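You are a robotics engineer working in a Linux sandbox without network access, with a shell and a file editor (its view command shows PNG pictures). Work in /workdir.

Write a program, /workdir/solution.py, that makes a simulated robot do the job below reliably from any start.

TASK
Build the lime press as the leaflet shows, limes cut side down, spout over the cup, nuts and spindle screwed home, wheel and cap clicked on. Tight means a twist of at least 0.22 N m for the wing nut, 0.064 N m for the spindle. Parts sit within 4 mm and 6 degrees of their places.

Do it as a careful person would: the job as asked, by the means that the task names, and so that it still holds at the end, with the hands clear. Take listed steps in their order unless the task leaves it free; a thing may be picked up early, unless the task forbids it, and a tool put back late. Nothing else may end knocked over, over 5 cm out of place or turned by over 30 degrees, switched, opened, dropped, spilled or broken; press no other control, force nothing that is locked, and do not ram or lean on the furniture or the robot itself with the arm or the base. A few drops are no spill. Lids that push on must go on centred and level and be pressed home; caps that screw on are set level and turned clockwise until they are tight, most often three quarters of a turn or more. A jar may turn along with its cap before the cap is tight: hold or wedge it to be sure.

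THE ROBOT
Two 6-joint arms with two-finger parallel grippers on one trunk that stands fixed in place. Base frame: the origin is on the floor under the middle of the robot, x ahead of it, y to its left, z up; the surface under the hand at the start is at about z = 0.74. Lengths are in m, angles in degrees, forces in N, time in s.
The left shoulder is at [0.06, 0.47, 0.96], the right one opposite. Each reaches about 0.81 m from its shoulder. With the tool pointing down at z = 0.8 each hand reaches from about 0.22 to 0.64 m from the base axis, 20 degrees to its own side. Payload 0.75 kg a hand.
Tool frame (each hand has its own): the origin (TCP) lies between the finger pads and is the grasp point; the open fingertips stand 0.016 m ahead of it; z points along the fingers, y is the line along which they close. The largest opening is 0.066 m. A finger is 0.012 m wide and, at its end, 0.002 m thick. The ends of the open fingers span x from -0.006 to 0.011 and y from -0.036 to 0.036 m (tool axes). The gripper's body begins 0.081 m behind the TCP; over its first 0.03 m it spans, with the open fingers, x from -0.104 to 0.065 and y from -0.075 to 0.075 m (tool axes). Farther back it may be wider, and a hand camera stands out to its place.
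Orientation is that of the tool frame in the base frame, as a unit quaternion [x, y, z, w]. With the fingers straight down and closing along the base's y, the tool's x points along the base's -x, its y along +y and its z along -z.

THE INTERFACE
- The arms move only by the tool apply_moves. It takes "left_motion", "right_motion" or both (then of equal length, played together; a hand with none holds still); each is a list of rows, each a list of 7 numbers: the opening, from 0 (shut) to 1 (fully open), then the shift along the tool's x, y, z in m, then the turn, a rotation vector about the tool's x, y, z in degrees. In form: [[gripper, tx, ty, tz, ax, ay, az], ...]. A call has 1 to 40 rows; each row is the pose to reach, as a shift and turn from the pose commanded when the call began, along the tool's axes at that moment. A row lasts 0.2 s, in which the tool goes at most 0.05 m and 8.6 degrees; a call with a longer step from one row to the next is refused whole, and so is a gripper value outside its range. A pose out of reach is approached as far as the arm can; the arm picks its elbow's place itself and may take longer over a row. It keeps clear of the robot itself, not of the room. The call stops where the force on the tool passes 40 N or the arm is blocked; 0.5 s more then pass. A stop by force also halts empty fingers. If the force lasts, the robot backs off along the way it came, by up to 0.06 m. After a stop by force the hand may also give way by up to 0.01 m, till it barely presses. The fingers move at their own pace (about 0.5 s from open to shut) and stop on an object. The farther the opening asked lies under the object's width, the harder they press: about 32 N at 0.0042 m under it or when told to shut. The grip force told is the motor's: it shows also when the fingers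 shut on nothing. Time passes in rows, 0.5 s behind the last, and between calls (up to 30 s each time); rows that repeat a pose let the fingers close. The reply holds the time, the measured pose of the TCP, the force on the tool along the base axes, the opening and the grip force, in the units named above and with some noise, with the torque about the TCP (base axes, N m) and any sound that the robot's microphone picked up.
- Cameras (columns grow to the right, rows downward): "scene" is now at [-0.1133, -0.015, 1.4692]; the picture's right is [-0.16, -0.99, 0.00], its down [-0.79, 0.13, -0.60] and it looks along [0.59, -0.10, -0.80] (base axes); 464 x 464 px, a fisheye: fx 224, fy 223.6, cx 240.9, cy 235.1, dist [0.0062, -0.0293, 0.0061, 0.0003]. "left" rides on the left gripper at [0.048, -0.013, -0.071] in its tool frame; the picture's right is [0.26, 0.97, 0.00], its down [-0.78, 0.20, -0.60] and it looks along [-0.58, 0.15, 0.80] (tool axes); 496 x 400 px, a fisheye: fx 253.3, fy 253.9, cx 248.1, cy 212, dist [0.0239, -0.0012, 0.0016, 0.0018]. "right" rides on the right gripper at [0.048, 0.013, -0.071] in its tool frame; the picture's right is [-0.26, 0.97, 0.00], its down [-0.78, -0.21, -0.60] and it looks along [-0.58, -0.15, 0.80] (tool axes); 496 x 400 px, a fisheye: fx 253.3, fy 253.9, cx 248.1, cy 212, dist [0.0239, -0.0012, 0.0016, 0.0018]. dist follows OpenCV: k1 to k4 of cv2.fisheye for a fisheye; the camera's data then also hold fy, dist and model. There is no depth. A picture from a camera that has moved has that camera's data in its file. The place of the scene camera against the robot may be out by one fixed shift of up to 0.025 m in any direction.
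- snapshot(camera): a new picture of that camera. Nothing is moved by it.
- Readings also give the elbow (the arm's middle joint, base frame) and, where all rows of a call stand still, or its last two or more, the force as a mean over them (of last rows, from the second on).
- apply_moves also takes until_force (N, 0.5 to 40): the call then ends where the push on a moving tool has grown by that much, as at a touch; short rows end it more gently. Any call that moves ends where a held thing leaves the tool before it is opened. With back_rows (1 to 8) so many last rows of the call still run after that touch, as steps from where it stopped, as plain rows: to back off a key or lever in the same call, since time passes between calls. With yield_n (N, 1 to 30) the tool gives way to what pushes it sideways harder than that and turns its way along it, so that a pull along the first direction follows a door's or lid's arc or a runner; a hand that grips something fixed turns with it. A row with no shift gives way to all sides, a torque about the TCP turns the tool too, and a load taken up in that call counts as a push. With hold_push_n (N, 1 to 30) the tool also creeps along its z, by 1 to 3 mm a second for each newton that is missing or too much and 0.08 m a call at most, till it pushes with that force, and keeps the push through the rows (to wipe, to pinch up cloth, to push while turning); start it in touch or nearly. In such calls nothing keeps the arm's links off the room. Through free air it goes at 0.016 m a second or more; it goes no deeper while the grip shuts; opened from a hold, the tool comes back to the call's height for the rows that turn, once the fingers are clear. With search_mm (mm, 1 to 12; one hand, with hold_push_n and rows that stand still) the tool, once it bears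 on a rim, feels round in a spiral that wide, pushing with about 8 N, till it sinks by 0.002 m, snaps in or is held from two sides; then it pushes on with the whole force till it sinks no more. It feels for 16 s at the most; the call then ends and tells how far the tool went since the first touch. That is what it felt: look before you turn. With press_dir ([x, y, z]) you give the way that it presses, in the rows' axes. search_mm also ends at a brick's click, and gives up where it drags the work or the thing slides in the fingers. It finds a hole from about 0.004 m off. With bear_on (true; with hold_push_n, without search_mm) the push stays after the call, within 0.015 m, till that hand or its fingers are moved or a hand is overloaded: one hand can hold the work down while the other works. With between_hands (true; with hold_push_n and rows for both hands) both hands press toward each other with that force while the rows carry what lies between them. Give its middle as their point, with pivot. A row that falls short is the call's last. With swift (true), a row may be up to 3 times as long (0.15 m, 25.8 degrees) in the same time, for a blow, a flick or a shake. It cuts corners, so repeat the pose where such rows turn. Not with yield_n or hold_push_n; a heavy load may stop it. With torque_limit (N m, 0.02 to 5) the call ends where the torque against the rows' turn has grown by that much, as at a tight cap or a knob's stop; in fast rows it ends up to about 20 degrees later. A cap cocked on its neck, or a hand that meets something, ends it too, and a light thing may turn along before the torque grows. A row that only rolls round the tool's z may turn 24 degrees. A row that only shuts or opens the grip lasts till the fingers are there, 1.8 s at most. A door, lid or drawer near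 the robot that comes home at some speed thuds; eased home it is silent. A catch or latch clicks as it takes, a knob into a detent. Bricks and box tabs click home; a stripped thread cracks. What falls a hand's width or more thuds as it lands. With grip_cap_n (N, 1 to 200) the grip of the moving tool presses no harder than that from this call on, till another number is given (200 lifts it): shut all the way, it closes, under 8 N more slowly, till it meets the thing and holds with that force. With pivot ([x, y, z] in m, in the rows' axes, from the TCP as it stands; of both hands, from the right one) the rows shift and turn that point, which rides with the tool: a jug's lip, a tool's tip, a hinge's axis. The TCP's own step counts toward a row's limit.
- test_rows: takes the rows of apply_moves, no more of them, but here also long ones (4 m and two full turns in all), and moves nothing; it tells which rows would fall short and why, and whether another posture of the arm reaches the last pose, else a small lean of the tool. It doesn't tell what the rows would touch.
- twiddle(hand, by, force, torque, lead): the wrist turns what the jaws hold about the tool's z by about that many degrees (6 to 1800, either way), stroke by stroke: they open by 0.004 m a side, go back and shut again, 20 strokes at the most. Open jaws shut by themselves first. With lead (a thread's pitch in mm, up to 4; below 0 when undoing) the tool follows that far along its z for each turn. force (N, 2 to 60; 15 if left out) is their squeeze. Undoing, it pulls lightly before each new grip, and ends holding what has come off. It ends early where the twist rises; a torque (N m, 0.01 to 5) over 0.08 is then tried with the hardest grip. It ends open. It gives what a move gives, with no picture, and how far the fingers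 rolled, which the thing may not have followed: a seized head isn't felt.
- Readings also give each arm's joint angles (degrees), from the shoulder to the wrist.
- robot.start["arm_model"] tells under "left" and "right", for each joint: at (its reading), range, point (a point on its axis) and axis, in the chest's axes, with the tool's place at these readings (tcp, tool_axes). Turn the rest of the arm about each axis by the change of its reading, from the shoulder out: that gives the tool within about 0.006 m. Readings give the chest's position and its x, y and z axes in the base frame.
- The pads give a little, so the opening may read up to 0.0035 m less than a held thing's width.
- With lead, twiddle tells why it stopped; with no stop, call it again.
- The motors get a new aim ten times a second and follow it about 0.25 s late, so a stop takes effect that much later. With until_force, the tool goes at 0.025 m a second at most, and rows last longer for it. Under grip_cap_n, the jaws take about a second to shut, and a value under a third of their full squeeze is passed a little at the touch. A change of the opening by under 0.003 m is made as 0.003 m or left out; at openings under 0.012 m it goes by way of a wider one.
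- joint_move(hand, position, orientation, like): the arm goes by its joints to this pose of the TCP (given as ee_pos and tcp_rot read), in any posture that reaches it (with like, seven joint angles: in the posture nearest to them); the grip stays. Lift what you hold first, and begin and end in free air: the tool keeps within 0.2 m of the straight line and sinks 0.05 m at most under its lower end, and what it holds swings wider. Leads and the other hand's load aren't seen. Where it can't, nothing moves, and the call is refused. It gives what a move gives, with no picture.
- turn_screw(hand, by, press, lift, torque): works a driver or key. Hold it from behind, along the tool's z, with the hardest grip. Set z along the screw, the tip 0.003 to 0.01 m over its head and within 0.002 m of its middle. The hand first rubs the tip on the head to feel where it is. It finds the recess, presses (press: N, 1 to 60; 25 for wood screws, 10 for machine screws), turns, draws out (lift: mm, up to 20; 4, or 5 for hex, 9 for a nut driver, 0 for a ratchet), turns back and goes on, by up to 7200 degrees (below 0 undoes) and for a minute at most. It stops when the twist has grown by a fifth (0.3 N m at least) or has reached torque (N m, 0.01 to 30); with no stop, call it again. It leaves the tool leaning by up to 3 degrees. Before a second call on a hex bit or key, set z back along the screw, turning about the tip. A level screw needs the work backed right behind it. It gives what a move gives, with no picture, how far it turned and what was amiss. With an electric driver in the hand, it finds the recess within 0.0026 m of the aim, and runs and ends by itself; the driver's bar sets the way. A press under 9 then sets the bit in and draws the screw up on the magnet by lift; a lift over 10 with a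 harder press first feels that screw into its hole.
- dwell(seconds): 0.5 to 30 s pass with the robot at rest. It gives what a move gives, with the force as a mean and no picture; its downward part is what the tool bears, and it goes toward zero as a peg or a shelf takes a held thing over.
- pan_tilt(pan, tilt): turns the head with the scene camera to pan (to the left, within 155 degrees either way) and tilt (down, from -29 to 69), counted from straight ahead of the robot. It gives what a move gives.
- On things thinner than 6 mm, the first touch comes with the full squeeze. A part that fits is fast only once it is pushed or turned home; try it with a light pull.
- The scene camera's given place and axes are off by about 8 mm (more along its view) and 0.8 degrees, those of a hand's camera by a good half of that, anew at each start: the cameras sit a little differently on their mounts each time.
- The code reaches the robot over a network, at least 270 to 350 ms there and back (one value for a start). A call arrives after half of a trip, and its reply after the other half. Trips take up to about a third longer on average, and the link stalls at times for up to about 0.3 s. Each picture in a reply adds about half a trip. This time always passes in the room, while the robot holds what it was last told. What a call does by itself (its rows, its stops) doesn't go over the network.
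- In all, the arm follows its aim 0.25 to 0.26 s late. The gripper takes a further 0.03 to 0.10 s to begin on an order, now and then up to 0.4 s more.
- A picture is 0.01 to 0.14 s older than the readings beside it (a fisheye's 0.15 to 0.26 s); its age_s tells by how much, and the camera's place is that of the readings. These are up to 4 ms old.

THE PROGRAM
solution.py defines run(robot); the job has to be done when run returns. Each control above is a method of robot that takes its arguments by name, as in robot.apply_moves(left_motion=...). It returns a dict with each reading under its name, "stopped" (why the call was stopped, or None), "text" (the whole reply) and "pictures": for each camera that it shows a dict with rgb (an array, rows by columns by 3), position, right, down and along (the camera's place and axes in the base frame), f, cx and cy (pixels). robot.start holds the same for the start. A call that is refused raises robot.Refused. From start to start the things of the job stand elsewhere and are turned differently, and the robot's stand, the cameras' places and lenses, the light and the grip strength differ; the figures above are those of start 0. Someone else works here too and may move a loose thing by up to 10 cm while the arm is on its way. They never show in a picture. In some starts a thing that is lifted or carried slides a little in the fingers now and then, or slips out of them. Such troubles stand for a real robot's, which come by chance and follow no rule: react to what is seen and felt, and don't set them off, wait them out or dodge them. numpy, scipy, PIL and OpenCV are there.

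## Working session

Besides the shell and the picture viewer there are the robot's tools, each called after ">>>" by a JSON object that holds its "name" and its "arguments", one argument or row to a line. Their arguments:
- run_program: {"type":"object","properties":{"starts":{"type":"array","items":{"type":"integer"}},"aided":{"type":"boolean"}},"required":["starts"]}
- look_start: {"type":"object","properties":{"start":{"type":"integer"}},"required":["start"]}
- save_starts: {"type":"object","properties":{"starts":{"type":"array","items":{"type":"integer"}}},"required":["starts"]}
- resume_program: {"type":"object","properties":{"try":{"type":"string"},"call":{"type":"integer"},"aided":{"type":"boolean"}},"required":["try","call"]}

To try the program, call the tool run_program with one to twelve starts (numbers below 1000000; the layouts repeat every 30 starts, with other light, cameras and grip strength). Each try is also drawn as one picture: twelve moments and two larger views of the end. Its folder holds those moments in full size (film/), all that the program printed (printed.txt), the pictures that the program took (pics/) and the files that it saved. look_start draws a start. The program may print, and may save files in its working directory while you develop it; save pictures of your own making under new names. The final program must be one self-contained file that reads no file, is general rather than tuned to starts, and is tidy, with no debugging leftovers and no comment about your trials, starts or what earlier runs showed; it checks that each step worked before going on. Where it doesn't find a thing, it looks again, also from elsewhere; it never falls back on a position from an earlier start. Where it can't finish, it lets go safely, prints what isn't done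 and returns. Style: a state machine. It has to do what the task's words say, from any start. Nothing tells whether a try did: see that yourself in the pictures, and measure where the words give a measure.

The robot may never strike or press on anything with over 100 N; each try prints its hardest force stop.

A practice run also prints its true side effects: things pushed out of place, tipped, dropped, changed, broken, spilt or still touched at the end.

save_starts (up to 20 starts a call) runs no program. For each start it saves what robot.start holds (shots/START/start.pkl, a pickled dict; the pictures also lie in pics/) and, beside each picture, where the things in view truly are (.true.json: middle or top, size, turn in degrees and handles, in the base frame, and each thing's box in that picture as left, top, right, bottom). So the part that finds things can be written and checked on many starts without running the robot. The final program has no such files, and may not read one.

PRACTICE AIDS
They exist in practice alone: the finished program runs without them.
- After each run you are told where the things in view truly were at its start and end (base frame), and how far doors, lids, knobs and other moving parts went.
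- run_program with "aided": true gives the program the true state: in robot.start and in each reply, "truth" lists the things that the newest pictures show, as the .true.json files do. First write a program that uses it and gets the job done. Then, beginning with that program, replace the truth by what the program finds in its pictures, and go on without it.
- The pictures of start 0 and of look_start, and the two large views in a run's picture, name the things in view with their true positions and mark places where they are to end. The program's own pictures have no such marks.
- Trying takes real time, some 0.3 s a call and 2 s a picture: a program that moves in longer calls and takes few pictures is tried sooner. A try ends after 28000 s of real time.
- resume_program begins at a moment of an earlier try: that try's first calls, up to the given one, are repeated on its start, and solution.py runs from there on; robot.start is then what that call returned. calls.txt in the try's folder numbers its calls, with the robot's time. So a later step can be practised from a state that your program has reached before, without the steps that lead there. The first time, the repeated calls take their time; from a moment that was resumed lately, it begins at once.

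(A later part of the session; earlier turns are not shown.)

```bash
cd /workdir; cat src/00_head.py src/10_arm.py
```

```text
"""Builds the lime screw press with two arms and their hand cameras."""
import itertools
from dataclasses import dataclass
from functools import cached_property

import cv2
import numpy as np
from scipy.ndimage import map_coordinates
from scipy.spatial.transform import Rotation

MM = 0.001
DEG = np.pi / 180
TABLE = 0.74
X, Y, Z = np.eye(3)


class Failed(Exception):
    """A step did not work out."""


# ---------------------------------------------------------------- geometry

def turn(axis, angle):
    """Rotation matrices about an axis; the angle may be an array."""
    angle = np.asarray(angle, float)[..., None, None]
    k = np.cross(np.eye(3), unit(np.asarray(axis, float)))
    return np.eye(3) + np.sin(angle) * k + (1 - np.cos(angle)) * (k @ k)


def pose(place=(0, 0, 0), axes=np.eye(3)):
    place = np.asarray(place, float)
    out = np.zeros(np.broadcast_shapes(place.shape[:-1], axes.shape[:-2]) + (4, 4))
    out[..., :3, :3], out[..., :3, 3], out[..., 3, 3] = axes, place, 1
    return out


def inverse(frame):
    back = np.swapaxes(frame[..., :3, :3], -1, -2)
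    return pose(-(back @ frame[..., :3, 3:])[..., 0], back)


def carry(frame, points):
    """Points given in a frame, in the frame's parent."""
    points = np.asarray(points, float)
    moved = np.atleast_2d(points) @ np.swapaxes(frame[..., :3, :3], -1, -2) + frame[..., None, :3, 3]
    return moved[..., 0, :] if points.ndim == 1 else moved


def shifted(frame, by):
    return pose(frame[..., :3, 3] + by, frame[..., :3, :3])


def twist(step):
    """The pose of a shift and a rotation vector."""
    return pose(step[:3], cv2.Rodrigues(np.array(step[3:], float))[0])


def rotation_vector(axes):
    return Rotation.from_matrix(axes).as_rotvec()


def length(vector):
    return np.linalg.norm(vector, axis=-1)


def unit(vector):
    return vector / (length(vector)[..., None] + 1e-12)


def wrap(angle):
    return (angle + np.pi) % (2 * np.pi) - np.pi


def bearing(vector):
    return np.arctan2(vector[..., 1], vector[..., 0])


def angle_between(a, b):
    return np.arccos(np.clip((unit(a) * unit(b)).sum(-1), -1, 1))


def pointing_down(yaw=0.0, lean=0.0, roll=0.0):
    """Tool axes with the fingers down, the tips leaning toward the yaw direction."""
    return turn(Z, yaw) @ turn(Y, -np.asarray(lean)) @ turn(X, roll) @ np.diag([-1.0, 1.0, -1.0])


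def between(start, end, step=0.025, angle=5 * DEG):
    """Poses along the straight way from start (left out) to end."""
    way = end[:3, 3] - start[:3, 3]
    spin = rotation_vector(start[:3, :3].T @ end[:3, :3])
    count = int(np.ceil(max(length(way) / step, length(spin) / angle, 1)))
    share = np.arange(1, count + 1)[:, None] / count
    return pose(start[:3, 3] + share * way, start[:3, :3] @ Rotation.from_rotvec(share * spin).as_matrix())


def robust_fit(misses, start, sigma, scale, rounds=3):
    """Gauss-Newton with Cauchy weights; sigma is each unknown's spread about zero."""
    x = np.array(start, float)
    for _ in range(rounds):
        miss = misses(x)
        slope = np.array([(misses(x + step) - miss) / 1e-3 for step in np.diag(sigma * 1e-3)]).T
        weighted = slope.T / (1 + (miss / scale) ** 2)
        normal = weighted @ slope + np.eye(len(x))
        x -= sigma * np.linalg.solve(normal, weighted @ miss + x / sigma)
    return x, np.linalg.inv(normal) * np.outer(sigma, sigma)


# ---------------------------------------------------------------- arms

UPPER_ARM = np.array([0.05955, 0, 0.3])
FOREARM = 0.3
HAND = 0.1997
FULL_OPENING = 0.066
JOINT_LOW = np.array([-175, -104, 2, -175, -105, -175]) * DEG
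JOINT_HIGH = np.array([175, 70, 178, 175, 126, 175]) * DEG


def chain(shoulder, q):
    """Elbow, wrist, joint axes and tool pose for joint angles q (..., 6)."""
    q = np.moveaxis(np.asarray(q), -1, 0)
    waist = turn(Z, q[0])
    elbow = shoulder + waist @ turn(Y, q[1]) @ UPPER_ARM
    fore = waist @ turn(Y, q[1] + q[2])
    wrist = elbow + FOREARM * fore[..., 2]
    rolled = fore @ turn(Z, q[3])
    tool = rolled @ turn(Y, q[4]) @ turn(Z, q[5])
    axes = np.stack([waist[..., 2], waist[..., 1], waist[..., 1],
                     fore[..., 2], rolled[..., 1], tool[..., 2]], -2)
    return elbow, wrist, axes, pose(wrist + HAND * tool[..., 2], tool)


def joints_for(shoulder, tool, near=None):
    """Elbow-up joint angles for tool poses; NaN where they are out of reach."""
    wrist = tool[..., :3, 3] - HAND * tool[..., :3, 2] - shoulder
    upper, bend = length(UPPER_ARM), np.arctan2(UPPER_ARM[0], UPPER_ARM[2])
    cosine = (length(wrist) ** 2 - upper ** 2 - FOREARM ** 2) / (2 * upper * FOREARM)
    fold = np.arccos(np.where(np.abs(cosine) <= 1, cosine, np.nan))
    waist = bearing(wrist)
    lift = (np.arctan2(length(wrist[..., :2]), wrist[..., 2]) - bend
            - np.arctan2(FOREARM * np.sin(fold), upper + FOREARM * np.cos(fold)))
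    m = np.swapaxes(turn(Z, waist) @ turn(Y, lift + fold + bend), -1, -2) @ tool[..., :3, :3]
    first, second = (np.stack([waist, lift, fold + bend, np.arctan2(s * m[..., 1, 2], s * m[..., 0, 2]),
                               s * np.arccos(np.clip(m[..., 2, 2], -1, 1)),
                               np.arctan2(s * m[..., 2, 1], -s * m[..., 2, 0])], -1) for s in (1, -1))
    roll = 0 if near is None else near[..., 3]
    return np.where((np.abs(first[..., 3] - roll) <= np.abs(second[..., 3] - roll))[..., None], first, second)


def joint_margin(q):
    """Angle left to the nearest joint limit, the stretched elbow or the straight wrist."""
    limits = np.minimum(q - JOINT_LOW, JOINT_HIGH - q).min(-1)
    return np.nan_to_num(np.minimum(limits, np.minimum((q[..., 2] - 28 * DEG) / 2, np.abs(q[..., 4]))), nan=-1)


def jacobian(shoulder, q):
    elbow, wrist, axes, tool = chain(shoulder, q)
    pivots = np.array([shoulder, shoulder, elbow, wrist, wrist, wrist])
    return np.hstack([np.cross(axes, tool[:3, 3] - pivots), axes]).T


def weight_torques(shoulder, q):
    """Rough torque of the arm's own weight about each joint."""
    elbow, wrist, axes, tool = chain(shoulder, q)
    hand = wrist + 0.1 * tool[..., :3, 2]
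    at_wrist = 6.0 * (hand - wrist)
    at_elbow = 6.0 * (hand - elbow) + 4.4 * (wrist - elbow)
    at_shoulder = at_elbow + 17.0 * (elbow - shoulder)
    levers = np.stack([at_shoulder, at_shoulder, at_elbow, at_wrist, at_wrist, at_wrist], -2)
    return (axes * np.cross(levers, -Z)).sum(-1)


class Arm:
    """One arm. Poses are true ones: the motors' offsets and their friction are allowed for."""

    def __init__(self, robot, side):
        self.robot, self.side = robot, side
        self.sign = 1 if side == "left" else -1
        self.shoulder = np.array(robot.start["chest position"]) + [0.06, 0.47 * self.sign, 0]
        self.reading_signs = np.array([-self.sign, 1, 1, -self.sign, 1, -self.sign])
        self.offset, self.sag = np.zeros(6), np.zeros(6)
        self.take_reading(robot.start)
        picture = robot.start["pictures"][side]
        self.mount = inverse(self.tool) @ given_camera(picture)
        self.aim = self.motor.copy()
        self.wanted = self.motor.copy()
        self.heading = np.zeros(6)
        self.learnt_lag = np.zeros((3, 6))
        self.grip = 1.0

    def take_reading(self, reply):
        """Merges the joint, elbow and tool readings into the motors' angles."""
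        self.reply = reply
        read = {name: np.array(reply[f"{self.side}_{name}"])
                for name in ("joint angles", "ee_pos", "tcp_rot", "elbow", "opening", "grip_force", "contact_force")}
        q = np.delete(read["joint angles"], 2) * DEG * self.reading_signs
        elbow, _, axes, tool = chain(self.shoulder, q)
        spin = rotation_vector(Rotation.from_quat(read["tcp_rot"]).as_matrix() @ tool[:3, :3].T)
        elbow_slope = np.cross(axes, elbow - self.shoulder).T * [1, 1, 0, 0, 0, 0]
        slope = np.vstack([jacobian(self.shoulder, q), elbow_slope, np.eye(6)])
        miss = np.concatenate([read["ee_pos"] - tool[:3, 3], spin, read["elbow"] - elbow, np.zeros(6)])
        noise = np.repeat([0.1 * MM, 0.05 * DEG, 0.2 * MM, 0.04 * DEG, 0.04 * DEG], 3)
        self.motor = q + np.linalg.lstsq(slope / noise[:, None], miss / noise, rcond=None)[0]
        self.opening, self.squeeze = float(read["opening"]), float(read["grip_force"])
        self.force = read["contact_force"]

    def true_angles(self, motor):
        return motor + self.offset + self.sag * weight_torques(self.shoulder, motor)

    def motor_angles(self, q):
        return q - self.offset - self.sag * weight_torques(self.shoulder, q - self.offset)

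    def tool_at(self, q):
        return chain(self.shoulder, q)[3]

    @property
    def q(self):
        return self.true_angles(self.motor)

    @property
    def tool(self):
        return self.tool_at(self.q)

    def solve(self, tool, near=None):
        return joints_for(self.shoulder, tool, near)

    def lag(self, motor, heading):
        """How far the joints stay from their aim after moving the given way."""
        load = weight_torques(self.shoulder, motor)
        bias = np.array([0, 0.35 + 0.105 * load[1], 0.12 * load[2], 0, 0, 0])
        width = np.array([0.15, 0.6 + 0.02 * load[1], 0.3, 0.25, 0.2, 0.2])
        return (bias - heading * width) * DEG + self.learnt_lag[heading.astype(int), np.arange(6)]

    def send(self, aims, **options):
        """Plays motor aims as rows; returns why the robot stopped, or None."""
        tools = self.tool_at(np.array([self.aim, *aims]))
        steps = np.concatenate([between(a, b, 0.048, 8.4 * DEG) for a, b in zip(tools, tools[1:])])
        start = tools[0]
        for first in range(0, len(steps), 40):
            chunk = steps[first:first + 40]
            self.take_reading(self.robot.apply_moves(**{f"{self.side}_motion": self.rows(start, chunk)}, **options))
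            start = chunk[-1]
            if self.reply["stopped"]:
                self.lose_aim()
                return self.reply["stopped"]
        self.aim = aims[-1]
        return None

    def rows(self, start, tools):
        steps = inverse(start) @ tools
        turns = rotation_vector(steps[:, :3, :3]) / DEG
        return np.column_stack([np.full(len(steps), self.grip), steps[:, :3, 3], turns]).tolist()

    def lose_aim(self):
        """After a stop the robot aims at about where it is."""
        self.wanted = self.motor.copy()
        self.heading = np.zeros(6)
        self.aim = self.motor - self.lag(self.motor, self.heading)

    def aims_for(self, path):
        """Motor aims that make the joints pass through the true angles of a path."""
        aims = []
        for motor in self.motor_angles(np.asarray(path)):
            step = motor - self.wanted
            self.heading = np.where(np.abs(step) > 0.02 * DEG, np.sign(step), self.heading)
            self.wanted = motor
            aims.append(motor - self.lag(motor, self.heading))
        return aims

    def follow(self, path, rest=1, free=True, **options):
        """Moves through true joint angles. In free air the lag at the end is learnt."""
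        aims = self.aims_for(path)
        stopped = self.send(aims + aims[-1:] * rest, **options)
        if free and rest and not stopped:
            self.learn_lag()
        return stopped

    def learn_lag(self, gain=0.8):
        miss = np.clip(self.motor - self.aim - self.lag(self.motor, self.heading), -0.6 * DEG, 0.6 * DEG)
        self.learnt_lag[self.heading.astype(int), np.arange(6)] += gain * miss
        self.learnt_lag = np.clip(self.learnt_lag, -1.5 * DEG, 1.5 * DEG)
        self.wanted = self.motor.copy()

    def line(self, goal, step=0.02, start=None):
        """True joint angles along the straight way to a tool pose."""
        q = self.true_angles(self.wanted) if start is None else start
        path = []
        for tool in between(self.tool_at(q), goal, step):
            q = self.solve(tool, q)
            path.append(q)
        path = np.array(path)
        if np.isnan(path).any() or (path < JOINT_LOW).any() or (path > JOINT_HIGH).any():
            raise Failed(f"the {self.side} arm can't reach")
        return path

    def go(self, goal, step=0.02, **options):
        return self.follow(self.line(goal, step), **options)

    def settle(self, goal, within=0.4 * MM, tries=5):
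        """Corrects what the readings show to be left of the way to a pose."""
        for _ in range(tries):
            tool = self.tool
            if (length(tool[:3, 3] - goal[:3, 3]) < within
                    and length(rotation_vector(tool[:3, :3].T @ goal[:3, :3])) < 0.5 * DEG + 5 * within):
                break
            self.go(goal, rest=2)
        return length(self.tool[:3, 3] - goal[:3, 3])

    def jump(self, q):
        """Goes by the joints to true angles; afterwards the aim is known exactly."""
        self.wanted = self.motor_angles(q)
        self.heading = np.zeros(6)
        aim = self.wanted - self.lag(self.wanted, self.heading)
        tool = self.tool_at(aim)
        like = np.insert(aim * self.reading_signs / DEG, 2, 0)
        self.take_reading(self.robot.joint_move(
            hand=self.side, position=tool[:3, 3].tolist(),
            orientation=Rotation.from_matrix(tool[:3, :3]).as_quat().tolist(), like=like.tolist()))
        self.aim, self.wanted = aim, self.motor.copy()

    def set_opening(self, width, rest=2, **options):
        self.grip = float(np.clip(width / FULL_OPENING, 0, 1))
        self.send([self.aim] * rest, **options)

    def look(self):
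        return View(self.robot.snapshot(camera=self.side)["pictures"][self.side], self)
```

```bash
cd /workdir; cat src/15_shapes.py src/16_parts.py src/20_view.py
```

```text
# ---------------------------------------------------------------- shapes

def lathe(profile, at=(0, 0, 0)):
    """Rings of a turned body; the profile (radius, height in mm) runs out along the foot and then up."""
    radius, height = np.array(profile, float).T
    sides = 24 if radius.max() < 10 else 32 if radius.max() < 30 else 56
    angles = np.arange(sides) * 2 * np.pi / sides
    rings = np.stack(np.broadcast_arrays(radius[:, None] * np.cos(angles), radius[:, None] * np.sin(angles),
                                         height[:, None]), -1)
    return (rings + at) * MM


def tube(inner, outer, low, high, at=(0, 0, 0)):
    return lathe([(inner, low), (outer, low), (outer, high), (inner, high), (inner, low)], at)


def slab(outline, low, high, axes=np.eye(3)):
    """Rings of a convex outline (mm, anticlockwise) drawn out from low to high."""
    outline = np.array(outline, float)
    middle = np.tile(outline.mean(0), (len(outline), 1))
    rings = [np.column_stack([ring, np.full(len(ring), z)])
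             for ring, z in ((middle, low), (outline, low), (outline, high), (middle, high))]
    return np.array(rings) @ axes.T * MM


def block(xs, ys, zs):
    return slab([(xs[0], ys[0]), (xs[1], ys[0]), (xs[1], ys[1]), (xs[0], ys[1])], *zs)


def rounded(corners, radius):
    """An anticlockwise convex outline with its corners rounded."""
    corners, outline = np.array(corners, float), []
    for before, corner, after in zip(np.roll(corners, 1, 0), corners, np.roll(corners, -1, 0)):
        first = bearing(corner - before) - np.pi / 2
        sweep = wrap(bearing(after - corner) - bearing(corner - before))
        spokes = np.array([(np.cos(a), np.sin(a)) for a in first + np.linspace(0, sweep, 7)])
        outline += list(corner + radius * (spokes - spokes[3] / np.cos(sweep / 2)))
    return outline


class Shape:
    """A solid made of lofts: triangles that block the sight, edges to match and points to keep clear of."""

    def __init__(self, *lofts, spacing=1.5 * MM):
        triangles, edges = [], []
        for rings in lofts:
            onward = np.roll(rings, -1, 1)
            normal = unit(np.cross(onward[1:] - rings[:-1], rings[1:] - onward[:-1]))
            triangles += [np.stack([rings[:-1], onward[:-1], onward[1:]], -2),
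                          np.stack([rings[:-1], onward[1:], rings[1:]], -2)]
            below = normal[-1:] if np.allclose(rings[0], rings[-1]) else normal[:1]
            edges += [np.stack([rings[:-1], onward[:-1], np.concatenate([below, normal[:-1]]), normal], -2),
                      np.stack([rings[:-1], rings[1:], np.roll(normal, 1, 1), normal], -2)]
        triangles = np.concatenate([t.reshape(-1, 3, 3) for t in triangles])
        area = length(np.cross(triangles[:, 1] - triangles[:, 0], triangles[:, 2] - triangles[:, 0]))
        self.triangles = triangles[area > 1e-10]
        self.corners = np.unique(self.triangles.reshape(-1, 3).round(5), axis=0)
        self.middle = (self.corners.min(0) + self.corners.max(0)) / 2
        self.radius = length(self.corners - self.middle).max()
        self.sample_edges(np.concatenate([e.reshape(-1, 4, 3) for e in edges]), spacing)
        self.sample_surface(max(2 * spacing, 3 * MM))

    def sample_edges(self, edges, spacing):
        edges = edges[(length(edges[:, 1] - edges[:, 0]) > 1e-5) & ((edges[:, 2] * edges[:, 3]).sum(1) < 0.9999)]
        span = length(edges[:, 1] - edges[:, 0])
        counts = np.ceil(span / spacing).astype(int)
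        share = np.concatenate([(np.arange(count) + 0.5) / count for count in counts])[:, None]
        start, end, self.left_normal, self.right_normal = np.repeat(edges, counts, 0).transpose(1, 0, 2)
        self.edge_points = start + share * (end - start)
        self.edge_steps = (end - start) / np.repeat(counts, counts)[:, None]
        self.crease = (self.left_normal * self.right_normal).sum(1) < np.cos(35 * DEG)

    def sample_surface(self, spacing):
        a, b, c = self.triangles.transpose(1, 0, 2)
        normal = np.cross(b - a, c - a)
        area = length(normal) / 2
        count = int(6 * area.sum() / spacing ** 2) + 50
        random = np.random.default_rng(0)
        chosen = random.choice(len(area), count, p=area / area.sum())
        points = np.einsum("nk,nkj->nj", random.dirichlet(np.ones(3), count), self.triangles[chosen])
        kept = np.unique(np.floor(points / spacing).astype(int), axis=0, return_index=True)[1]
        self.points, self.normals = points[kept], unit(normal[chosen][kept])

    def outline(self, eye):
        """Points and steps along the creases and limbs that face an eye given in the shape's frame."""
        sight = eye - self.edge_points
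        left, right = (sight * self.left_normal).sum(1) > 0, (sight * self.right_normal).sum(1) > 0
        shown = (left != right) | (self.crease & left)
        return self.edge_points[shown], self.edge_steps[shown]

    def hides(self, eye, points, slack=1.0 * MM):
        """Which points lie behind the shape as seen from the eye, all in the shape's frame."""
        rays, toward = points - eye, self.middle - eye
        hidden = np.zeros(len(points), bool)
        near = length(np.cross(unit(rays), toward)) < self.radius
        near &= length(rays) > length(toward) - self.radius
        if near.any():
            corners = self.triangles - eye
            planes = np.cross(corners, np.roll(corners, -1, 1))
            volume = (planes[:, 0] * corners[:, 2]).sum(1)
            planes = (planes[volume < -1e-14] / volume[volume < -1e-14, None, None]).astype(np.float32)
            u, v, w = (rays[near].astype(np.float32) @ planes[:, k].T for k in range(3))
            ahead = u + v + w > 1 + slack / length(rays[near])[:, None]
            hidden[near] = ((np.minimum(np.minimum(u, v), w) >= 0) & ahead).any(1)
        return hidden


# ---------------------------------------------------------------- the parts, in mm, each as it stands when built in

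POST_SPAN, CUP_AHEAD = 94, 111.5
WING = [(8.0, 1.5), (17.9, 8.2), (19.6, 16.9), (15.7, 23.0), (11.1, 21.0), (8.0, 12.0)]
FLAT = np.array([[0, 0, 1.0], [1, 0, 0], [0, 1, 0]])

SHAPES = {
    "base": Shape(slab(rounded([(-65.5, -112.6), (35.5, -112.6), (150, -39.3), (150, 39.3), (35.5, 112.6), (-65.5, 112.6)], 20), 3, 12),
                  lathe([(0, 12), (47, 12), (47, 72), (41.1, 72), (41.1, 66), (0, 66)]),
                  tube(24, 27.5, 12, 15, (CUP_AHEAD, 0, 0)),
                  *[lathe([(0, 12), (8.7, 12), (8.7, 112), (3.8, 112), (3.8, 195), (0, 195)], (0, y, 0))
                    for y in (-POST_SPAN, POST_SPAN)], spacing=3 * MM),
    "cup": Shape(lathe([(0, 0), (22.8, 0), (25.8, 40), (24.8, 40), (21.8, 1.5), (0, 1.5)]), spacing=2 * MM),
    "strainer": Shape(lathe([(15, 0), (16, 0), (21, 11), (27.5, 11), (27.5, 23), (26, 23), (26, 12.3),
                             (20.2, 12.3), (15, 0)]), spacing=2 * MM),
    "pan": Shape(lathe([(0, 0), (40, 0), (40, 6.5), (76, 6.5), (76, 28), (74, 28), (74, 9), (0, 9)]),
                 block((75, 102.5), (-13.7, 13.7), (6.5, 9)), block((75, 102.5), (-13.7, -11.4), (9, 23)),
                 block((75, 102.5), (11.4, 13.7), (9, 23)), spacing=3 * MM),
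    "ring": Shape(tube(55.7, 59.2, 0, 50), spacing=3 * MM),
    "sieve": Shape(lathe([(0, 0), (53.8, 0), (53.8, 2), (5.3, 2), (5.3, 24), (0, 24)]), spacing=2.5 * MM),
    "lime": Shape(lathe([(0, 0)] + [(22.4 * abs(np.cos(a)) ** 0.92, 25.6 * np.sin(a) ** 0.92)
                                    for a in np.linspace(0, np.pi / 2, 12)]), spacing=2 * MM),
    "plate": Shape(lathe([(0, 0), (53.6, 0), (53.6, 5.5), (15.7, 5.8), (11.8, 12), (11.3, 39), (0, 39)]),
                   spacing=2.5 * MM),
    "sleeve": Shape(tube(4.4, 8.9, 0, 50)),
    "crossbar": Shape(block((-15, 15), (-110, 110), (0, 16)), tube(7.6, 14.1, 16, 19.7),
                      *[tube(4.69, 4.7, 16, 16.01, (0, y, 0)) for y in (-POST_SPAN, POST_SPAN)], spacing=2.5 * MM),
    "washer": Shape(tube(4.4, 10.6, 0, 3), spacing=1 * MM),
    "nut": Shape(tube(4.3, 8.45, 0, 11.3), slab(WING, -1.7, 1.7, FLAT),
                 slab(WING, -1.7, 1.7, turn(Z, np.pi) @ FLAT), spacing=1 * MM),
    "spindle": Shape(lathe([(0, 0), (3.6, 0), (6.9, 3.7), (6.9, 46), (14, 46), (14, 61), (4.6, 61), (4.6, 88), (0, 88)])),
    "wheel": Shape(tube(20.9, 27.9, 1, 14.5), tube(5.4, 11, 0, 16), spacing=2 * MM),
    "cap": Shape(lathe([(5.2, 0), (8.8, 0), (8.8, 13.3), (5, 17.8), (0, 17.8)]), spacing=1 * MM),
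}


# ---------------------------------------------------------------- pictures

def given_camera(picture):
    axes = np.column_stack([picture["right"], picture["down"], picture["along"]])
    return pose(picture["position"], Rotation.from_matrix(axes).as_matrix())


class View:
    """A fisheye picture with the pose of its camera."""

    def __init__(self, picture, arm=None):
        self.rgb = np.asarray(picture["rgb"], np.uint8)
        self.focal = np.array([picture["f"], picture["fy"]])
        self.centre = np.array([picture["cx"], picture["cy"]])
        self.dist = np.array(picture["dist"])
        self.arm, self.frame = arm, given_camera(picture)
        if arm:
            self.motor, self.opening = arm.motor.copy(), arm.opening
            self.locate()

    def locate(self):
        self.tool = self.arm.tool_at(self.arm.true_angles(self.motor))
        self.frame = self.tool @ self.arm.mount

    @property
    def eye(self):
        return self.frame[:3, 3]

    def stretch(self, angle):
        square, k = angle * angle, self.dist
        return 1 + square * (k[0] + square * (k[1] + square * (k[2] + square * k[3])))

    def pixels(self, points, frame=None):
        frame = self.frame if frame is None else frame
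        local = (points - frame[:3, 3]) @ frame[:3, :3]
        across = np.hypot(local[..., 0], local[..., 1]) + 1e-12
        angle = np.minimum(np.arctan2(across, local[..., 2]), 1.5)
        return self.centre + self.focal * local[..., :2] * (angle * self.stretch(angle) / across)[..., None]

    def local_rays(self, pixels):
        flat = (pixels - self.centre) / self.focal
        bent = angle = length(flat)
        for _ in range(5):
            angle = bent / self.stretch(angle)
        return np.concatenate([unit(flat) * np.sin(angle)[..., None], np.cos(angle)[..., None]], -1)

    def on_level(self, pixels, height):
        rays = self.local_rays(np.asarray(pixels, float)) @ self.frame[:3, :3].T
        return self.eye + rays * (height - self.eye[2]) / np.minimum(rays[..., 2:], -1e-3)

    def sample(self, image, pixels):
        """Bilinear values of an image at pixels of shape (rows, columns, 2)."""
        return cv2.remap(image, pixels.astype(np.float32), None, cv2.INTER_LINEAR)

    @cached_property
    def gradients(self):
        """The colour gradient's structure tensor, scaled by the brightness around."""
        image = cv2.GaussianBlur(self.rgb.astype(np.float32), (0, 0), 0.6)
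        scale = 1 / (cv2.GaussianBlur(image.mean(2), (0, 0), 4) + 60)
        across, down = (cv2.Scharr(image, -1, *order) / 32 * scale[..., None] for order in ((1, 0), (0, 1)))
        return np.stack([(across * across).mean(2), (across * down).mean(2), (down * down).mean(2)], -1)

    def edge_strength(self, pixels, normals, offsets):
        """From 0 to 1, how plain an edge runs across each normal at each offset along it."""
        scan = pixels[:, None] + normals[:, None] * offsets[:, None]
        xx, xy, yy = cv2.split(cv2.remap(self.gradients, scan.astype(np.float32), None, cv2.INTER_CUBIC))
        nx, ny = normals.T[..., None]
        across = np.maximum(nx * nx * xx + 2 * nx * ny * xy + ny * ny * yy, 0)
        strength = np.maximum(np.sqrt(across) - np.sqrt(np.maximum(xx + yy - across, 0)), 0)
        return strength / (strength + 0.03)

    def shows(self, pixels):
        columns, rows = np.clip(np.round(pixels), 0, np.array(self.clear_mask.shape[::-1]) - 1).astype(int).T
        return self.clear_mask[rows, columns] > 0

    @cached_property
    def clear_mask(self):
        """Where neither the lens's rim nor a finger is."""
        rows, columns = self.rgb.shape[:2]
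        mask = np.zeros((rows, columns), np.uint8)
        cv2.circle(mask, tuple(np.round(self.centre).astype(int).tolist()), int(self.focal[0] * 1.06), 1, -1)
        mask[:2] = mask[-2:] = mask[:, :2] = mask[:, -2:] = 0
        if self.arm:
            cover = np.zeros_like(mask)
            for side, piece in itertools.product((1, -1), FINGER_PIECES):
                corners = on_finger(piece, side, self.opening)
                dense = np.concatenate([np.linspace(a, b, 6) for a, b in itertools.combinations(corners, 2)])
                cv2.fillConvexPoly(cover, cv2.convexHull(self.pixels(dense, self.arm.mount).astype(np.int32)), 1)
            mask[cv2.dilate(cover, np.ones((5, 5), np.uint8)) > 0] = 0
        return mask


# Finger outlines in mm and tool axes, y counted from the fingertip's inner face.
FINGER_EDGES = [[(-1.27, -0.05, 16), (-25.21, 6.66, -50)],
                [(9.0, 0, 16), (-1.27, -0.05, 16)],
                [(8.38, 2.25, 16), (16.67, 19.92, -25)]]
FINGER_PIECES = [[(-1.3, 0, 16), (9, 0, 16), (8.4, 2.3, 16), (-1.3, 2.3, 16), (-29, 7.7, -60), (-29, 24, -60),
                  (21, 5.5, -40), (19.5, 26, -40)],
                 [(21, 5.5, -40), (19.5, 26, -40), (33, 7, -52), (33, 26, -52), (33, 7.5, -66), (33, 26, -66),
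                  (-29, 7.7, -60), (-29, 26, -60), (0, 9, -90), (0, 26, -90)]]


def on_finger(points_mm, side, opening):
    return (np.array(points_mm) * MM + [0, opening / 2, 0]) * [1, side, 1]
```

```bash
cd /workdir; cat src/30_calib.py src/40_fit.py exp/common.py exp/survey.py off.py dev.py build.py
```

```text
# ---------------------------------------------------------------- calibration

def fit_mount(arm, views):
    """Finds the camera's pose in the tool frame from the outline of the open fingers."""
    grey = np.percentile([view.rgb.mean(2) for view in views], 60, axis=0).astype(np.float32)
    grey, view = cv2.GaussianBlur(grey, (0, 0), 1.0), views[0]
    points, along, inner = [], [], []
    for side, (ends, count) in itertools.product((1, -1), zip(FINGER_EDGES, (16, 4, 16))):
        start, end = on_finger(ends, side, view.opening)
        points += list(np.linspace(start, end, count + 2)[1:-1])
        along += [unit(end - start)] * count
        inner += [on_finger((3, 2, 2), side, view.opening)] * count
    points, along, inner = np.array(points), np.array(along), np.array(inner)
    step, sigma = np.zeros(6), np.repeat([5 * MM, 0.4 * DEG], 3)
    for reach in (36, 24, 12, 6, 3, 3):
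        mount = arm.mount @ twist(step)
        pixels = view.pixels(points, mount)
        normal = unit(view.pixels(points + 0.1 * MM * along, mount) - pixels)[:, ::-1] * [-1, 1]
        normal *= np.sign(((pixels - view.pixels(inner, mount)) * normal).sum(1))[:, None]
        offsets = np.arange(-reach, reach + 0.1, 0.2)
        scan = pixels[:, None] + normal[:, None] * offsets[:, None]
        rise = (view.sample(grey, scan + normal[:, None]) - view.sample(grey, scan - normal[:, None]))
        found = scan[np.arange(len(scan)), rise.argmax(1)]

        def misses(x):
            return ((view.pixels(points, arm.mount @ twist(x)) - found) * normal).sum(1) / 0.15

        step, _ = robust_fit(misses, step, sigma, reach * 1.5)
    if np.median(np.abs(misses(step))) > 4:
        raise Failed(f"the {arm.side} camera doesn't show the fingers")
    arm.mount = arm.mount @ twist(step)


def grain_features(view):
    """Features of the wood's grain, found in the picture as laid onto the table."""
    cell = 1.0 * MM
    xs = np.arange(max(0.15, view.eye[0] - 0.3), min(0.9, view.eye[0] + 0.36), cell)
    ys = np.arange(view.eye[1] - 0.34, view.eye[1] + 0.34, cell)
    grid = np.stack(np.broadcast_arrays(xs[:, None], ys, TABLE), -1)
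    pixels = view.pixels(grid)
    tone = np.log(view.rgb[..., 1:].astype(np.float32).mean(2) + 8)
    flat = view.sample(tone, pixels)
    usable = view.sample(cv2.erode(view.clear_mask, np.ones((15, 15), np.uint8)), pixels)
    usable[unit(view.eye - grid)[..., 2] < 0.5] = 0
    flat = cv2.GaussianBlur(flat, (0, 0), 1.1) - cv2.GaussianBlur(flat, (0, 0), 8)
    flat = np.clip(128 + 1500 * flat, 0, 255).astype(np.uint8)
    sift = cv2.SIFT_create(contrastThreshold=0.02, edgeThreshold=20)
    spots = sorted({(k.pt, k.size): k.response for k in sift.detect(flat, usable)}.items(), key=lambda s: -s[1])
    if len(spots) < 20:
        return None
    spots, codes = sift.compute(flat, [cv2.KeyPoint(*place, size, 0) for (place, size), _ in spots[:1500]])
    places = np.array([[xs[0] + k.pt[1] * cell, ys[0] + k.pt[0] * cell, TABLE] for k in spots])
    return places, view.local_rays(view.pixels(places)), codes


def grain_matches(views):
    """Rays from pairs of views that meet on the table: two index arrays and two ray arrays."""
    features = [grain_features(view) for view in views]
    matcher, found = cv2.BFMatcher(), []
    for (i, a), (j, b) in itertools.combinations(enumerate(features), 2):
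        if a is None or b is None or length(views[i].eye[:2] - views[j].eye[:2]) > 0.45:
            continue
        pairs = np.array([(m.queryIdx, m.trainIdx) for m, n in matcher.knnMatch(a[2], b[2], 2)
                          if m.distance < 0.8 * n.distance], int).reshape(-1, 2)
        pairs = pairs[length(a[0][pairs[:, 0]] - b[0][pairs[:, 1]]) < 0.11]
        if len(pairs) < 12:
            continue
        _, agree = cv2.findHomography(a[0][pairs[:, 0], :2] / MM, b[0][pairs[:, 1], :2] / MM, cv2.RANSAC, 1.3)
        pairs = pairs[agree[:, 0] > 0]
        if len(pairs) >= 12:
            found += [(i, j, a[1][m], b[1][n]) for m, n in pairs[::len(pairs) // 60 + 1]]
    if len(found) < 100:
        raise Failed("too little of the table's grain is seen")
    return [np.array(column) for column in zip(*found)]


def calibrate(arms, views):
    """Fits joint offsets, sag and camera mounts so that all views agree on the table's grain."""
    for arm in arms:
        fit_mount(arm, [view for view in views if view.arm is arm])
    for view in views:
        view.locate()
    first, second, first_rays, second_rays = grain_matches(views)
    mounts = [arm.mount for arm in arms]
    motors = np.array([view.motor for view in views])
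    owners = [np.array([view.arm is arm for view in views]) for arm in arms]
    arm_sigma = np.concatenate([np.array([1.5, 2, 2, 3, 3, 3]) * DEG, np.array([1e-3, 0.1, 0.2, 0.4, 0.4, 1e-3]) * DEG,
                                np.repeat([0.25 * MM, 0.1 * DEG], 3)])
    view_sigma = np.repeat([0.3 * MM, 0.05 * DEG], 3)
    sigma = np.concatenate([arm_sigma, arm_sigma, np.tile(view_sigma, len(views))])

    def cameras(x):
        frames = np.zeros((len(views), 4, 4))
        for arm, mount, owned, part in zip(arms, mounts, owners, x[:36].reshape(2, 18)):
            arm.offset, arm.sag, arm.mount = part[:6], part[6:12], mount @ twist(part[12:])
            frames[owned] = arm.tool_at(arm.true_angles(motors[owned])) @ arm.mount
        own = x[36:].reshape(-1, 6)
        return frames @ pose(own[:, :3], Rotation.from_rotvec(own[:, 3:]).as_matrix())

    def misses(x):
        frames, spots, blur = cameras(x), [], []
        for index, local in ((first, first_rays), (second, second_rays)):
            rays = np.einsum("nij,nj->ni", frames[index, :3, :3], local)
            distance = (TABLE - frames[index, 2, 3]) / rays[:, 2]
            spots.append(frames[index, :2, 3] + rays[:, :2] * distance[:, None])
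            blur.append(distance / np.sqrt(np.abs(rays[:, 2])) * 0.002)
        return ((spots[0] - spots[1]) / np.hypot(*blur)[:, None]).ravel()

    x = np.zeros(len(sigma))
    for scale in (100, 20, 5, 2, 1, 1):
        x, spread = robust_fit(misses, x, sigma, scale, rounds=2)
    miss = np.median(np.abs(misses(x)))
    if miss > 1.5:
        raise Failed("the pictures of the table don't agree")
    for view, frame in zip(views, cameras(x)):
        view.locate()
        view.frame = frame
    return x, spread, miss, first, second


# ---------------------------------------------------------------- fitting shapes to pictures

def seen_edges(shape, frame, view, blockers=(), most=260):
    """Where a placed shape's edges show: their points, pixels and normals in the picture."""
    eye = carry(inverse(frame), view.eye)
    local, steps = shape.outline(eye)
    points = carry(frame, local)
    pixels = view.pixels(points)
    along = view.pixels(carry(frame, local + 0.1 * steps)) - pixels
    run = np.cumsum(10 * length(along) * view.shows(pixels))
    kept = np.diff(np.floor(run / max(1.5, run[-1] / most / 1.3)), prepend=0) > 0
    kept[kept] = ~shape.hides(eye, local[kept])
    for other, place in blockers:
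        back = inverse(place)
        kept[kept] = ~other.hides(carry(back, view.eye), carry(back, points[kept]))
    return points[kept], pixels[kept], unit(along[kept])[:, ::-1] * [-1, 1]


class Probe:
    """The edges that views should show of a placed shape, and how they shift with a small move of it."""

    def __init__(self, shape, frame, views, blockers, most=260):
        self.frame, self.pivot, self.scans, slopes = frame, carry(frame, shape.middle), [], [np.zeros((0, 6))]
        for view in views:
            points, pixels, normals = seen_edges(shape, frame, view, blockers, most)
            if len(points):
                shift = ((view.pixels(points + 1e-4 * np.eye(3)[:, None]) - pixels) * normals).sum(-1).T / 1e-4
                slopes.append(np.hstack([shift, np.cross(points - self.pivot, shift)]))
                self.scans.append((view, pixels, normals))
        self.slope = np.concatenate(slopes)

    def strength(self, offsets):
        return np.concatenate([view.edge_strength(pixels, normals, offsets) for view, pixels, normals in self.scans])

    def moved(self, step):
        return pose(self.pivot) @ twist(step) @ pose(-self.pivot) @ self.frame

    def best_move(self, spread, tries=1200):
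        """Of many random moves within a spread (6 x n), the one that puts the most edges on edges."""
        draws = np.random.default_rng(0).uniform(-1, 1, (spread.shape[1], tries))
        draws[:, 0] = 0
        shifts = (self.slope @ spread).astype(np.float32) @ draws.astype(np.float32)
        reach = float(np.clip(np.percentile(np.abs(shifts[:, :50]).max(1), 90), 2, 60))
        strength = self.strength(np.linspace(-reach, reach, 2 * int(reach) + 21)).astype(np.float32)
        count = strength.shape[1]
        strength = cv2.GaussianBlur(strength, (0, 1), count / 30) - cv2.GaussianBlur(strength, (0, 1), count / 8)
        index = np.clip((shifts / reach + 1) * (count - 1) / 2 + 0.5, 0, count - 1).astype(np.int32)
        return spread @ draws[:, np.take_along_axis(strength, index, 1).sum(0).argmax()]

    def refined(self, spread, gone):
        """The move onto the nearest edges and their agreement with it; gone is the move made so far."""
        offsets = np.arange(-3, 3.01, 0.2)
        strength = self.strength(offsets)
        peaks = np.where((strength >= np.roll(strength, 1, 1)) & (strength > np.roll(strength, -1, 1)), strength, 0)
        peaks[:, [0, -1]] = 0
        slope, x = self.slope @ spread, np.zeros(spread.shape[1])
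        made = np.linalg.lstsq(spread, gone, rcond=None)[0]
        for window in (1.5, 1.2, 1.0, 0.8, 0.7, 0.7):
            votes = peaks * np.exp(-0.5 * ((offsets - (slope @ x)[:, None]) / window) ** 2)
            weighted = slope.T * votes.max(1) ** 2
            x = np.linalg.solve(weighted @ slope + 2 * np.eye(len(x)), weighted @ offsets[votes.argmax(1)] - 2 * made)
        return spread @ x, votes.max(1)


def freedom(shift, lift, tilt, spin):
    """How far a thing may be from where it is thought: sideways and up in mm, tilted and spun in degrees."""
    return np.diag([shift * MM, shift * MM, lift * MM, tilt * DEG, tilt * DEG, spin * DEG])


def fit_pose(shape, frame, views, spread, blockers=(), search=(1, 0.4, 0.15)):
    """Moves a placed shape, within a spread, onto the views' edges; gives its frame and a score from 0 to 1."""
    gone, agreement = np.zeros(6), [0]
    for share in (*search, None, None):
        probe = Probe(shape, frame, views, blockers, 260 if share is None else 120)
        if len(probe.slope) < 12:
            return frame, 0.0
        if share is None:
            step, agreement = probe.refined(spread, gone)
        else:
            step = probe.best_move(spread * share)
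        frame, gone = probe.moved(step), gone + step
    return frame, float(np.mean(agreement))
from dev import Log
import time,pickle,os
np.set_printoptions(precision=2,suppress=True,linewidth=170)
def begin(robot,cal):
    robot=Log(robot);arms=[Arm(robot,'left'),Arm(robot,'right')]
    for a,(o,s,m) in zip(arms,pickle.load(open(f'/workdir/tmp/cal_{cal}.pkl','rb'))[0]): a.offset,a.sag,a.mount=o,s,m
    return robot,arms
def aimed(arm,target,dist,yaw,lean,roll=0,ray=(-0.3,0.0,0.95)):
    R=pointing_down(yaw*DEG,lean*DEG,roll*DEG)
    return pose(np.array(target)-R@(unit(np.array(ray))*dist+arm.mount[:3,3]),R)
def over(arm,goal,z=1.02,**kw):
    t=arm.tool
    if t[2,3]<z: arm.go(shifted(t,Z*(z-t[2,3])),0.04,rest=0)
    arm.go(shifted(goal,Z*max(0,z-goal[2,3])),0.04,rest=0)
    return arm.go(goal,0.03,rest=3,**kw)
def together(arms,goals,n,rest=1,**kw):
    """goals: function share->list of tool poses"""
    rows={}
    for k,arm in enumerate(arms):
        q=arm.true_angles(arm.wanted);path=[]
        for i in range(n): q=arm.solve(goals((i+1)/n)[k],q);path.append(q)
        aims=arm.aims_for(path);aims+=aims[-1:]*rest
        rows[f'{arm.side}_motion']=arm.rows(arm.tool_at(arm.aim),arm.tool_at(np.array(aims)));arm.aim=aims[-1]
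    r=arms[0].robot.apply_moves(**rows,**kw)
    for arm in arms: arm.take_reading(r)
    if r['stopped']: print('STOP',r['stopped'])
def state(arm,goal=None):
    t=arm.tool
    return f"{arm.side[0]} {(t[:3,3]-(0 if goal is None else goal[:3,3]))*1e3} F{arm.force} op{arm.opening*1e3:.1f} sq{arm.squeeze:.0f}"
def sounds(arm):
    return [l for l in arm.reply['text'].split('\n') if not l.startswith(('left_','right_','clock','chest','head'))]
from dev import Log
import time,pickle
SURVEY=[(0.30,0.40,0.96,0,0,0),(0.45,0.43,0.87,35,0,-20),(0.54,0.40,0.96,0,12,0),(0.42,0.36,0.90,-95,0,0),(0.47,0.24,1.0,-15,8,0),(0.36,0.27,0.99,-30,-15,20),(0.30,0.12,1.0,-20,0,0),(0.36,0.04,1.02,-50,25,0)]
def run(robot):
    robot=Log(robot);np.set_printoptions(precision=2,suppress=True,linewidth=170)
    arms=[Arm(robot,'left'),Arm(robot,'right')];views=[]
    for arm in arms: arm.jump(arm.solve(pose((0.3,0.4*arm.sign,1.03),pointing_down())))
    for arm in arms:
        s=arm.sign
        for x,y,z,yaw,lean,roll in SURVEY:
            goal=pose((x,y*s,z),pointing_down(yaw*s*DEG,lean*DEG,roll*s*DEG))
            if z>0.98 and arm.tool[2,3]<0.98: arm.go(shifted(arm.tool,Z*0.08),rest=0)
            st=arm.go(goal,0.03,rest=3);views.append(arm.look())
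        arm.go(pose((0.3,0.4*s,1.03),pointing_down()),0.03)
"""offline replay helpers"""
import sys,pickle,glob,json,cv2,numpy as np
sys.path.insert(0,'/workdir')
import press as P
from dev import readlog,rundir,snaps
np.set_printoptions(precision=3,suppress=True,linewidth=170)
class Fake:
    def __init__(s,run):
        s.dir=rundir(run);s.log=readlog(s.dir);s.start=s.log[0][3]
        for c,p in s.start['pictures'].items(): p['rgb']=cv2.imread(f'{s.dir}/pics/000_{c}.png')[...,::-1]
def load(run,arms=None,lo=0,hi=1e9):
    f=Fake(run)
    arms=arms or [P.Arm(f,'left'),P.Arm(f,'right')];views=[]
    for s in snaps(run):
        if not lo<=s['n']<=hi: continue
        pic=dict(s['c']);pic['rgb']=cv2.imread(s['file'])[...,::-1]
        if s['cam']=='scene': v=P.View(pic)
        else:
            a=arms[s['cam']=='right'];a.take_reading(s['r']);v=P.View(pic,a)
        v.n=s['n'];views.append(v)
    return arms,views
def truth(start):
    out=[]
    for t in json.load(open(f'/workdir/shots/{start%30}/pics/000_scene.true.json')) if 0 else []: pass
    return out
import os
def calibrated(run,extra=None,hi=40):
    """arms and views of a survey run, calibration cached"""
    arms,views=load(run,hi=hi);f=f'/workdir/tmp/cal_{os.path.basename(rundir(run))}.pkl'
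    if not os.path.exists(f):
        P.calibrate(arms,views);pickle.dump(([(a.offset,a.sag,a.mount) for a in arms],[v.frame for v in views]),open(f,'wb'))
    c,fr=pickle.load(open(f,'rb'))
    for a,(o,s,m) in zip(arms,c): a.offset,a.sag,a.mount=o,s,m
    for v,k in zip(views,fr): v.locate();v.frame=k
    return arms,views
def rect(v,o,ex,ey,w,h,s):
    """picture laid on the plane through o (centre), ex to the right, ey up; w,h in mm; s px/mm"""
    gx=(np.arange(int(w*s))+.5)/s-w/2;gy=h/2-(np.arange(int(h*s))+.5)/s
    pts=np.array(o)+(gx[None,:,None]*np.array(ex)+gy[:,None,None]*np.array(ey))*1e-3
    return cv2.remap(np.ascontiguousarray(v.rgb[...,::-1]),v.pixels(pts).astype(np.float32),None,cv2.INTER_CUBIC)
def tile(ims,cols,out='/workdir/tmp/a.png'):
    H=max(i.shape[0] for i in ims);W=max(i.shape[1] for i in ims)
    ims=[np.pad(i,((0,H-i.shape[0]+2),(0,W-i.shape[1]+2),(0,0))) for i in ims];cols=min(cols,len(ims))
    while len(ims)%cols: ims.append(ims[0]*0)
    cv2.imwrite(out,np.vstack([np.hstack(ims[i:i+cols]) for i in range(0,len(ims),cols)]))
def label(im,t): cv2.putText(im,str(t),(4,16),0,0.5,(0,0,255),1,cv2.LINE_AA);return im
def things(start):
    seen={}
    for f in glob.glob(f'/workdir/shots/{start%30}/pics/*.true.json'):
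        for t in json.load(open(f))['things']: seen[(t['name'],tuple(t['centre']))]=t
    return list(seen.values())
def tri(pairs):
    A=np.zeros((3,3));b=np.zeros(3)
    for v,uv in pairs:
        r=v.frame[:3,:3]@v.local_rays(np.array(uv,float));M=np.eye(3)-np.outer(r,r);A+=M;b+=M@v.eye
    return np.linalg.solve(A,b)
def overlay(v,items,c=None,w=None,size=420,blockers=()):
    """crop about c (w metres wide) with the edges of items=[(shape,frame)]"""
    im=np.ascontiguousarray(v.rgb[...,::-1])
    if c is None: u0=np.array([248,200.]);half=248
    else: u0=v.pixels(np.array(c));half=max(12,w/2*253/P.length(np.array(c)-v.eye))
    k=size/2/half;M=np.array([[-k,0,size/2+k*u0[0]],[0,-k,size/2+k*u0[1]]])
    out=cv2.warpAffine(im,M,(size,size),flags=cv2.INTER_CUBIC)
    for i,(sh,f) in enumerate(items):
        _,px,_=P.seen_edges(sh,f,v,list(blockers)+[it for j,it in enumerate(items) if j!=i],400)
        for p in px@M[:,:2].T+M[:,2]: cv2.circle(out,tuple(np.round(p*16).astype(int).tolist()),14,(255,0,255),-1,cv2.LINE_AA,4)
    return label(out,getattr(v,'n',''))
"""exploration helpers"""
import numpy as np, pickle, time
from scipy.spatial.transform import Rotation as Rot
np.set_printoptions(precision=4,suppress=True,linewidth=170)
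SH={'left':np.array([0.06,0.47,0.96]),'right':np.array([0.06,-0.47,0.96])}
LO=np.radians([-175,-104,2,-175,-105,-175]);HI=np.radians([175,70,178,175,126,175])
def rz(a): c,s=np.cos(a),np.sin(a);return np.array([[c,-s,0],[s,c,0],[0,0,1.]])
def ry(a): c,s=np.cos(a),np.sin(a);return np.array([[c,0,s],[0,1.,0],[-s,0,c]])
def rx(a): c,s=np.cos(a),np.sin(a);return np.array([[1.,0,0],[0,c,-s],[0,s,c]])
def sgn(h): return np.array([-1,1,1,-1,1,-1.]) if h=='left' else np.ones(6)
def chain(h,q):
    R=rz(q[0]);p=SH[h].copy();P=[p];A=[np.array([0,0,1.])]
    P.append(p);A.append(R[:,1]);R=R@ry(q[1])
    p=p+R@[0.05955,0,0.3];P.append(p);A.append(R[:,1]);R=R@ry(q[2])
    p=p+R@[0,0,0.3];P.append(p);A.append(R[:,2]);R=R@rz(q[3])
    P.append(p);A.append(R[:,1]);R=R@ry(q[4])
    P.append(p);A.append(R[:,2]);R=R@rz(q[5])
    return np.array(P),np.array(A),p+R@[0,0,0.1997],R
def fk(h,q): return chain(h,q)[2:]
def ik(h,p,R,near=None):
    w=p-R[:,2]*0.1997-SH[h];q0=np.arctan2(w[1],w[0]);r=np.hypot(w[0],w[1]);L=np.hypot(0.05955,0.3);b=np.arctan2(0.05955,0.3)
    c=(r*r+w[2]**2-L*L-0.09)/(2*L*0.3)
    if abs(c)>1: return None
    e=np.arccos(c);q1=np.arctan2(r,w[2])-np.arctan2(0.3*np.sin(e),L+0.3*np.cos(e))-b;q2=e+b
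    M=(rz(q0)@ry(q1+q2)).T@R
    out=[]
    for s in (1,-1):
        q4=s*np.arccos(np.clip(M[2,2],-1,1));q3=np.arctan2(s*M[1,2],s*M[0,2]);q5=np.arctan2(s*M[2,1],-s*M[2,0])
        q=np.array([q0,q1,q2,q3,q4,q5])
        if (q>=LO).all() and (q<=HI).all(): out.append(q)
    if not out: return None
    ref=np.zeros(6) if near is None else near
    return min(out,key=lambda q:np.abs(q-ref)[3:].sum()+(0 if near is not None else 3*abs(q[3])))
def qread(h,r): return np.radians(np.delete(r[h+'_joint angles'],2))*sgn(h)
def pread(h,r): return np.array(r[h+'_ee_pos']),Rot.from_quat(r[h+'_tcp_rot']).as_matrix()
DOWN=np.diag([-1.,1,-1])
def Rd(yaw=0,pitch=0,roll=0): return rz(np.radians(yaw))@ry(-np.radians(pitch))@rx(np.radians(roll))@DOWN
def rv(R): return Rot.from_matrix(R).as_rotvec(degrees=True)
class Log:
    def __init__(s,robot): s.r=robot;s.start=robot.start;s.Refused=robot.Refused;s.f=open('log.pkl','wb');s.n=0;s.put('start',{},robot.start)
    def put(s,name,kw,r):
        r=dict(r);r['pictures']={c:{k:v for k,v in p.items() if k!='rgb'} for c,p in r.get('pictures',{}).items()}
        pickle.dump((s.n,name,kw,r),s.f);s.f.flush()
    def __getattr__(s,name):
        def f(**kw):
            s.n+=1
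            r=getattr(s.r,name)(**kw);s.put(name,kw,r);return r
        return f
def readlog(d):
    out=[];f=open(d+'/log.pkl','rb')
    while True:
        try: out.append(pickle.load(f))
        except EOFError: return out
class Arm:
    def __init__(s,robot,h):
        s.robot=robot;s.h=h;s.r=robot.start;s.p,s.R=pread(h,s.r);s.g=1.0
    def jm(s,p,R,like=None):
        kw={}
        q=ik(s.h,np.array(p),R)
        if q is not None: kw['like']=[float(x) for x in np.insert(np.degrees(q*sgn(s.h)),2,0)]
        s.r=s.robot.joint_move(hand=s.h,position=[float(x) for x in p],orientation=[float(x) for x in Rot.from_matrix(R).as_quat()],**kw)
        s.p,s.R=np.array(p,float),R;return s.r
    def rows(s,poses,**kw):
        rows=[[float(x) for x in (s.g,*(s.R.T@(p-s.p)),*rv(s.R.T@R))] for p,R in poses]
        s.r=s.robot.apply_moves(**{s.h+'_motion':rows},**kw);s.p,s.R=poses[-1]
        if s.r['stopped']: print('STOP',s.r['stopped'])
        return s.r
    def go(s,p=None,R=None,g=None,step=0.035,hold=1,**kw):
        p=s.p if p is None else np.array(p,float);R=s.R if R is None else R
        if g is not None: s.g=g
        w=Rot.from_matrix(s.R.T@R).as_rotvec();n=int(max(1,np.ceil(np.linalg.norm(p-s.p)/step),np.ceil(np.degrees(np.linalg.norm(w))/8)))
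        return s.rows([(s.p+(p-s.p)*t,s.R@Rot.from_rotvec(w*t).as_matrix()) for t in [(i+1)/n for i in range(n)]+[1]*hold],**kw)
    def snap(s): return s.robot.snapshot(camera=s.h)['pictures'][s.h]
    def err(s):
        p,R=pread(s.h,s.r);return (p-s.p)*1000,rv(R@s.R.T)
CAMP={'left':np.array([0.048,-0.013,-0.071]),'right':np.array([0.048,0.013,-0.071])}
def look(h,tgt,dist,R,ray=None):
    ray=np.array([-0.35,0.1*(1 if h=='left' else -1),0.93]) if ray is None else np.array(ray);ray=ray/np.linalg.norm(ray)
    return np.array(tgt)-R@(ray*dist+CAMP[h])
def hit(c,uv,z):
    uv=np.atleast_2d(uv).astype(float);x=(uv[:,0]-c['cx'])/c['f'];y=(uv[:,1]-c['cy'])/c['fy'];d=np.hypot(x,y)+1e-12;th=d.copy();k=c['dist']
    for _ in range(6): t2=th*th;th=d/(1+t2*(k[0]+t2*(k[1]+t2*(k[2]+t2*k[3]))))
    v=np.stack([np.sin(th)*x/d,np.sin(th)*y/d,np.cos(th)],-1)@np.array([c['right'],c['down'],c['along']])
    if z is None: return v
    return np.array(c['position'])+v*((z-c['position'][2])/v[:,2:3])
def rundir(k):
    import glob
    return sorted(glob.glob(f'/workdir/runs/{k}*'))[0]
def snaps(k):
    """list of dict(n, cam, file, c, r=last readings)"""
    import glob
    d=rundir(k);fs=sorted([f for f in glob.glob(d+'/pics/*.png') if not f.split('/')[-1].startswith('000_')],key=lambda f:int(f.split('/')[-1].split('_')[0]))
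    out=[];last=None;i=0
    for n,name,kw,r in readlog(d):
        if 'clock' in r: last=r
        if name=='snapshot':
            cam=kw['camera'];assert cam in fs[i]
            out.append(dict(n=n,cam=cam,file=fs[i],c=r['pictures'][cam],r=last));i+=1
    return out
import glob,sys
src=''.join(open(f).read() for f in sorted(glob.glob('/workdir/src/*.py')))
open('/workdir/press.py','w').write(src)
if len(sys.argv)>1:
    if sys.argv[1]=='final': open('/workdir/solution.py','w').write(src)
    else: open('/workdir/solution.py','w').write(src+'\n\nimport sys; sys.path.insert(0,"/workdir")\n'+open('/workdir/exp/common.py').read()+open(sys.argv[1]).read())
```

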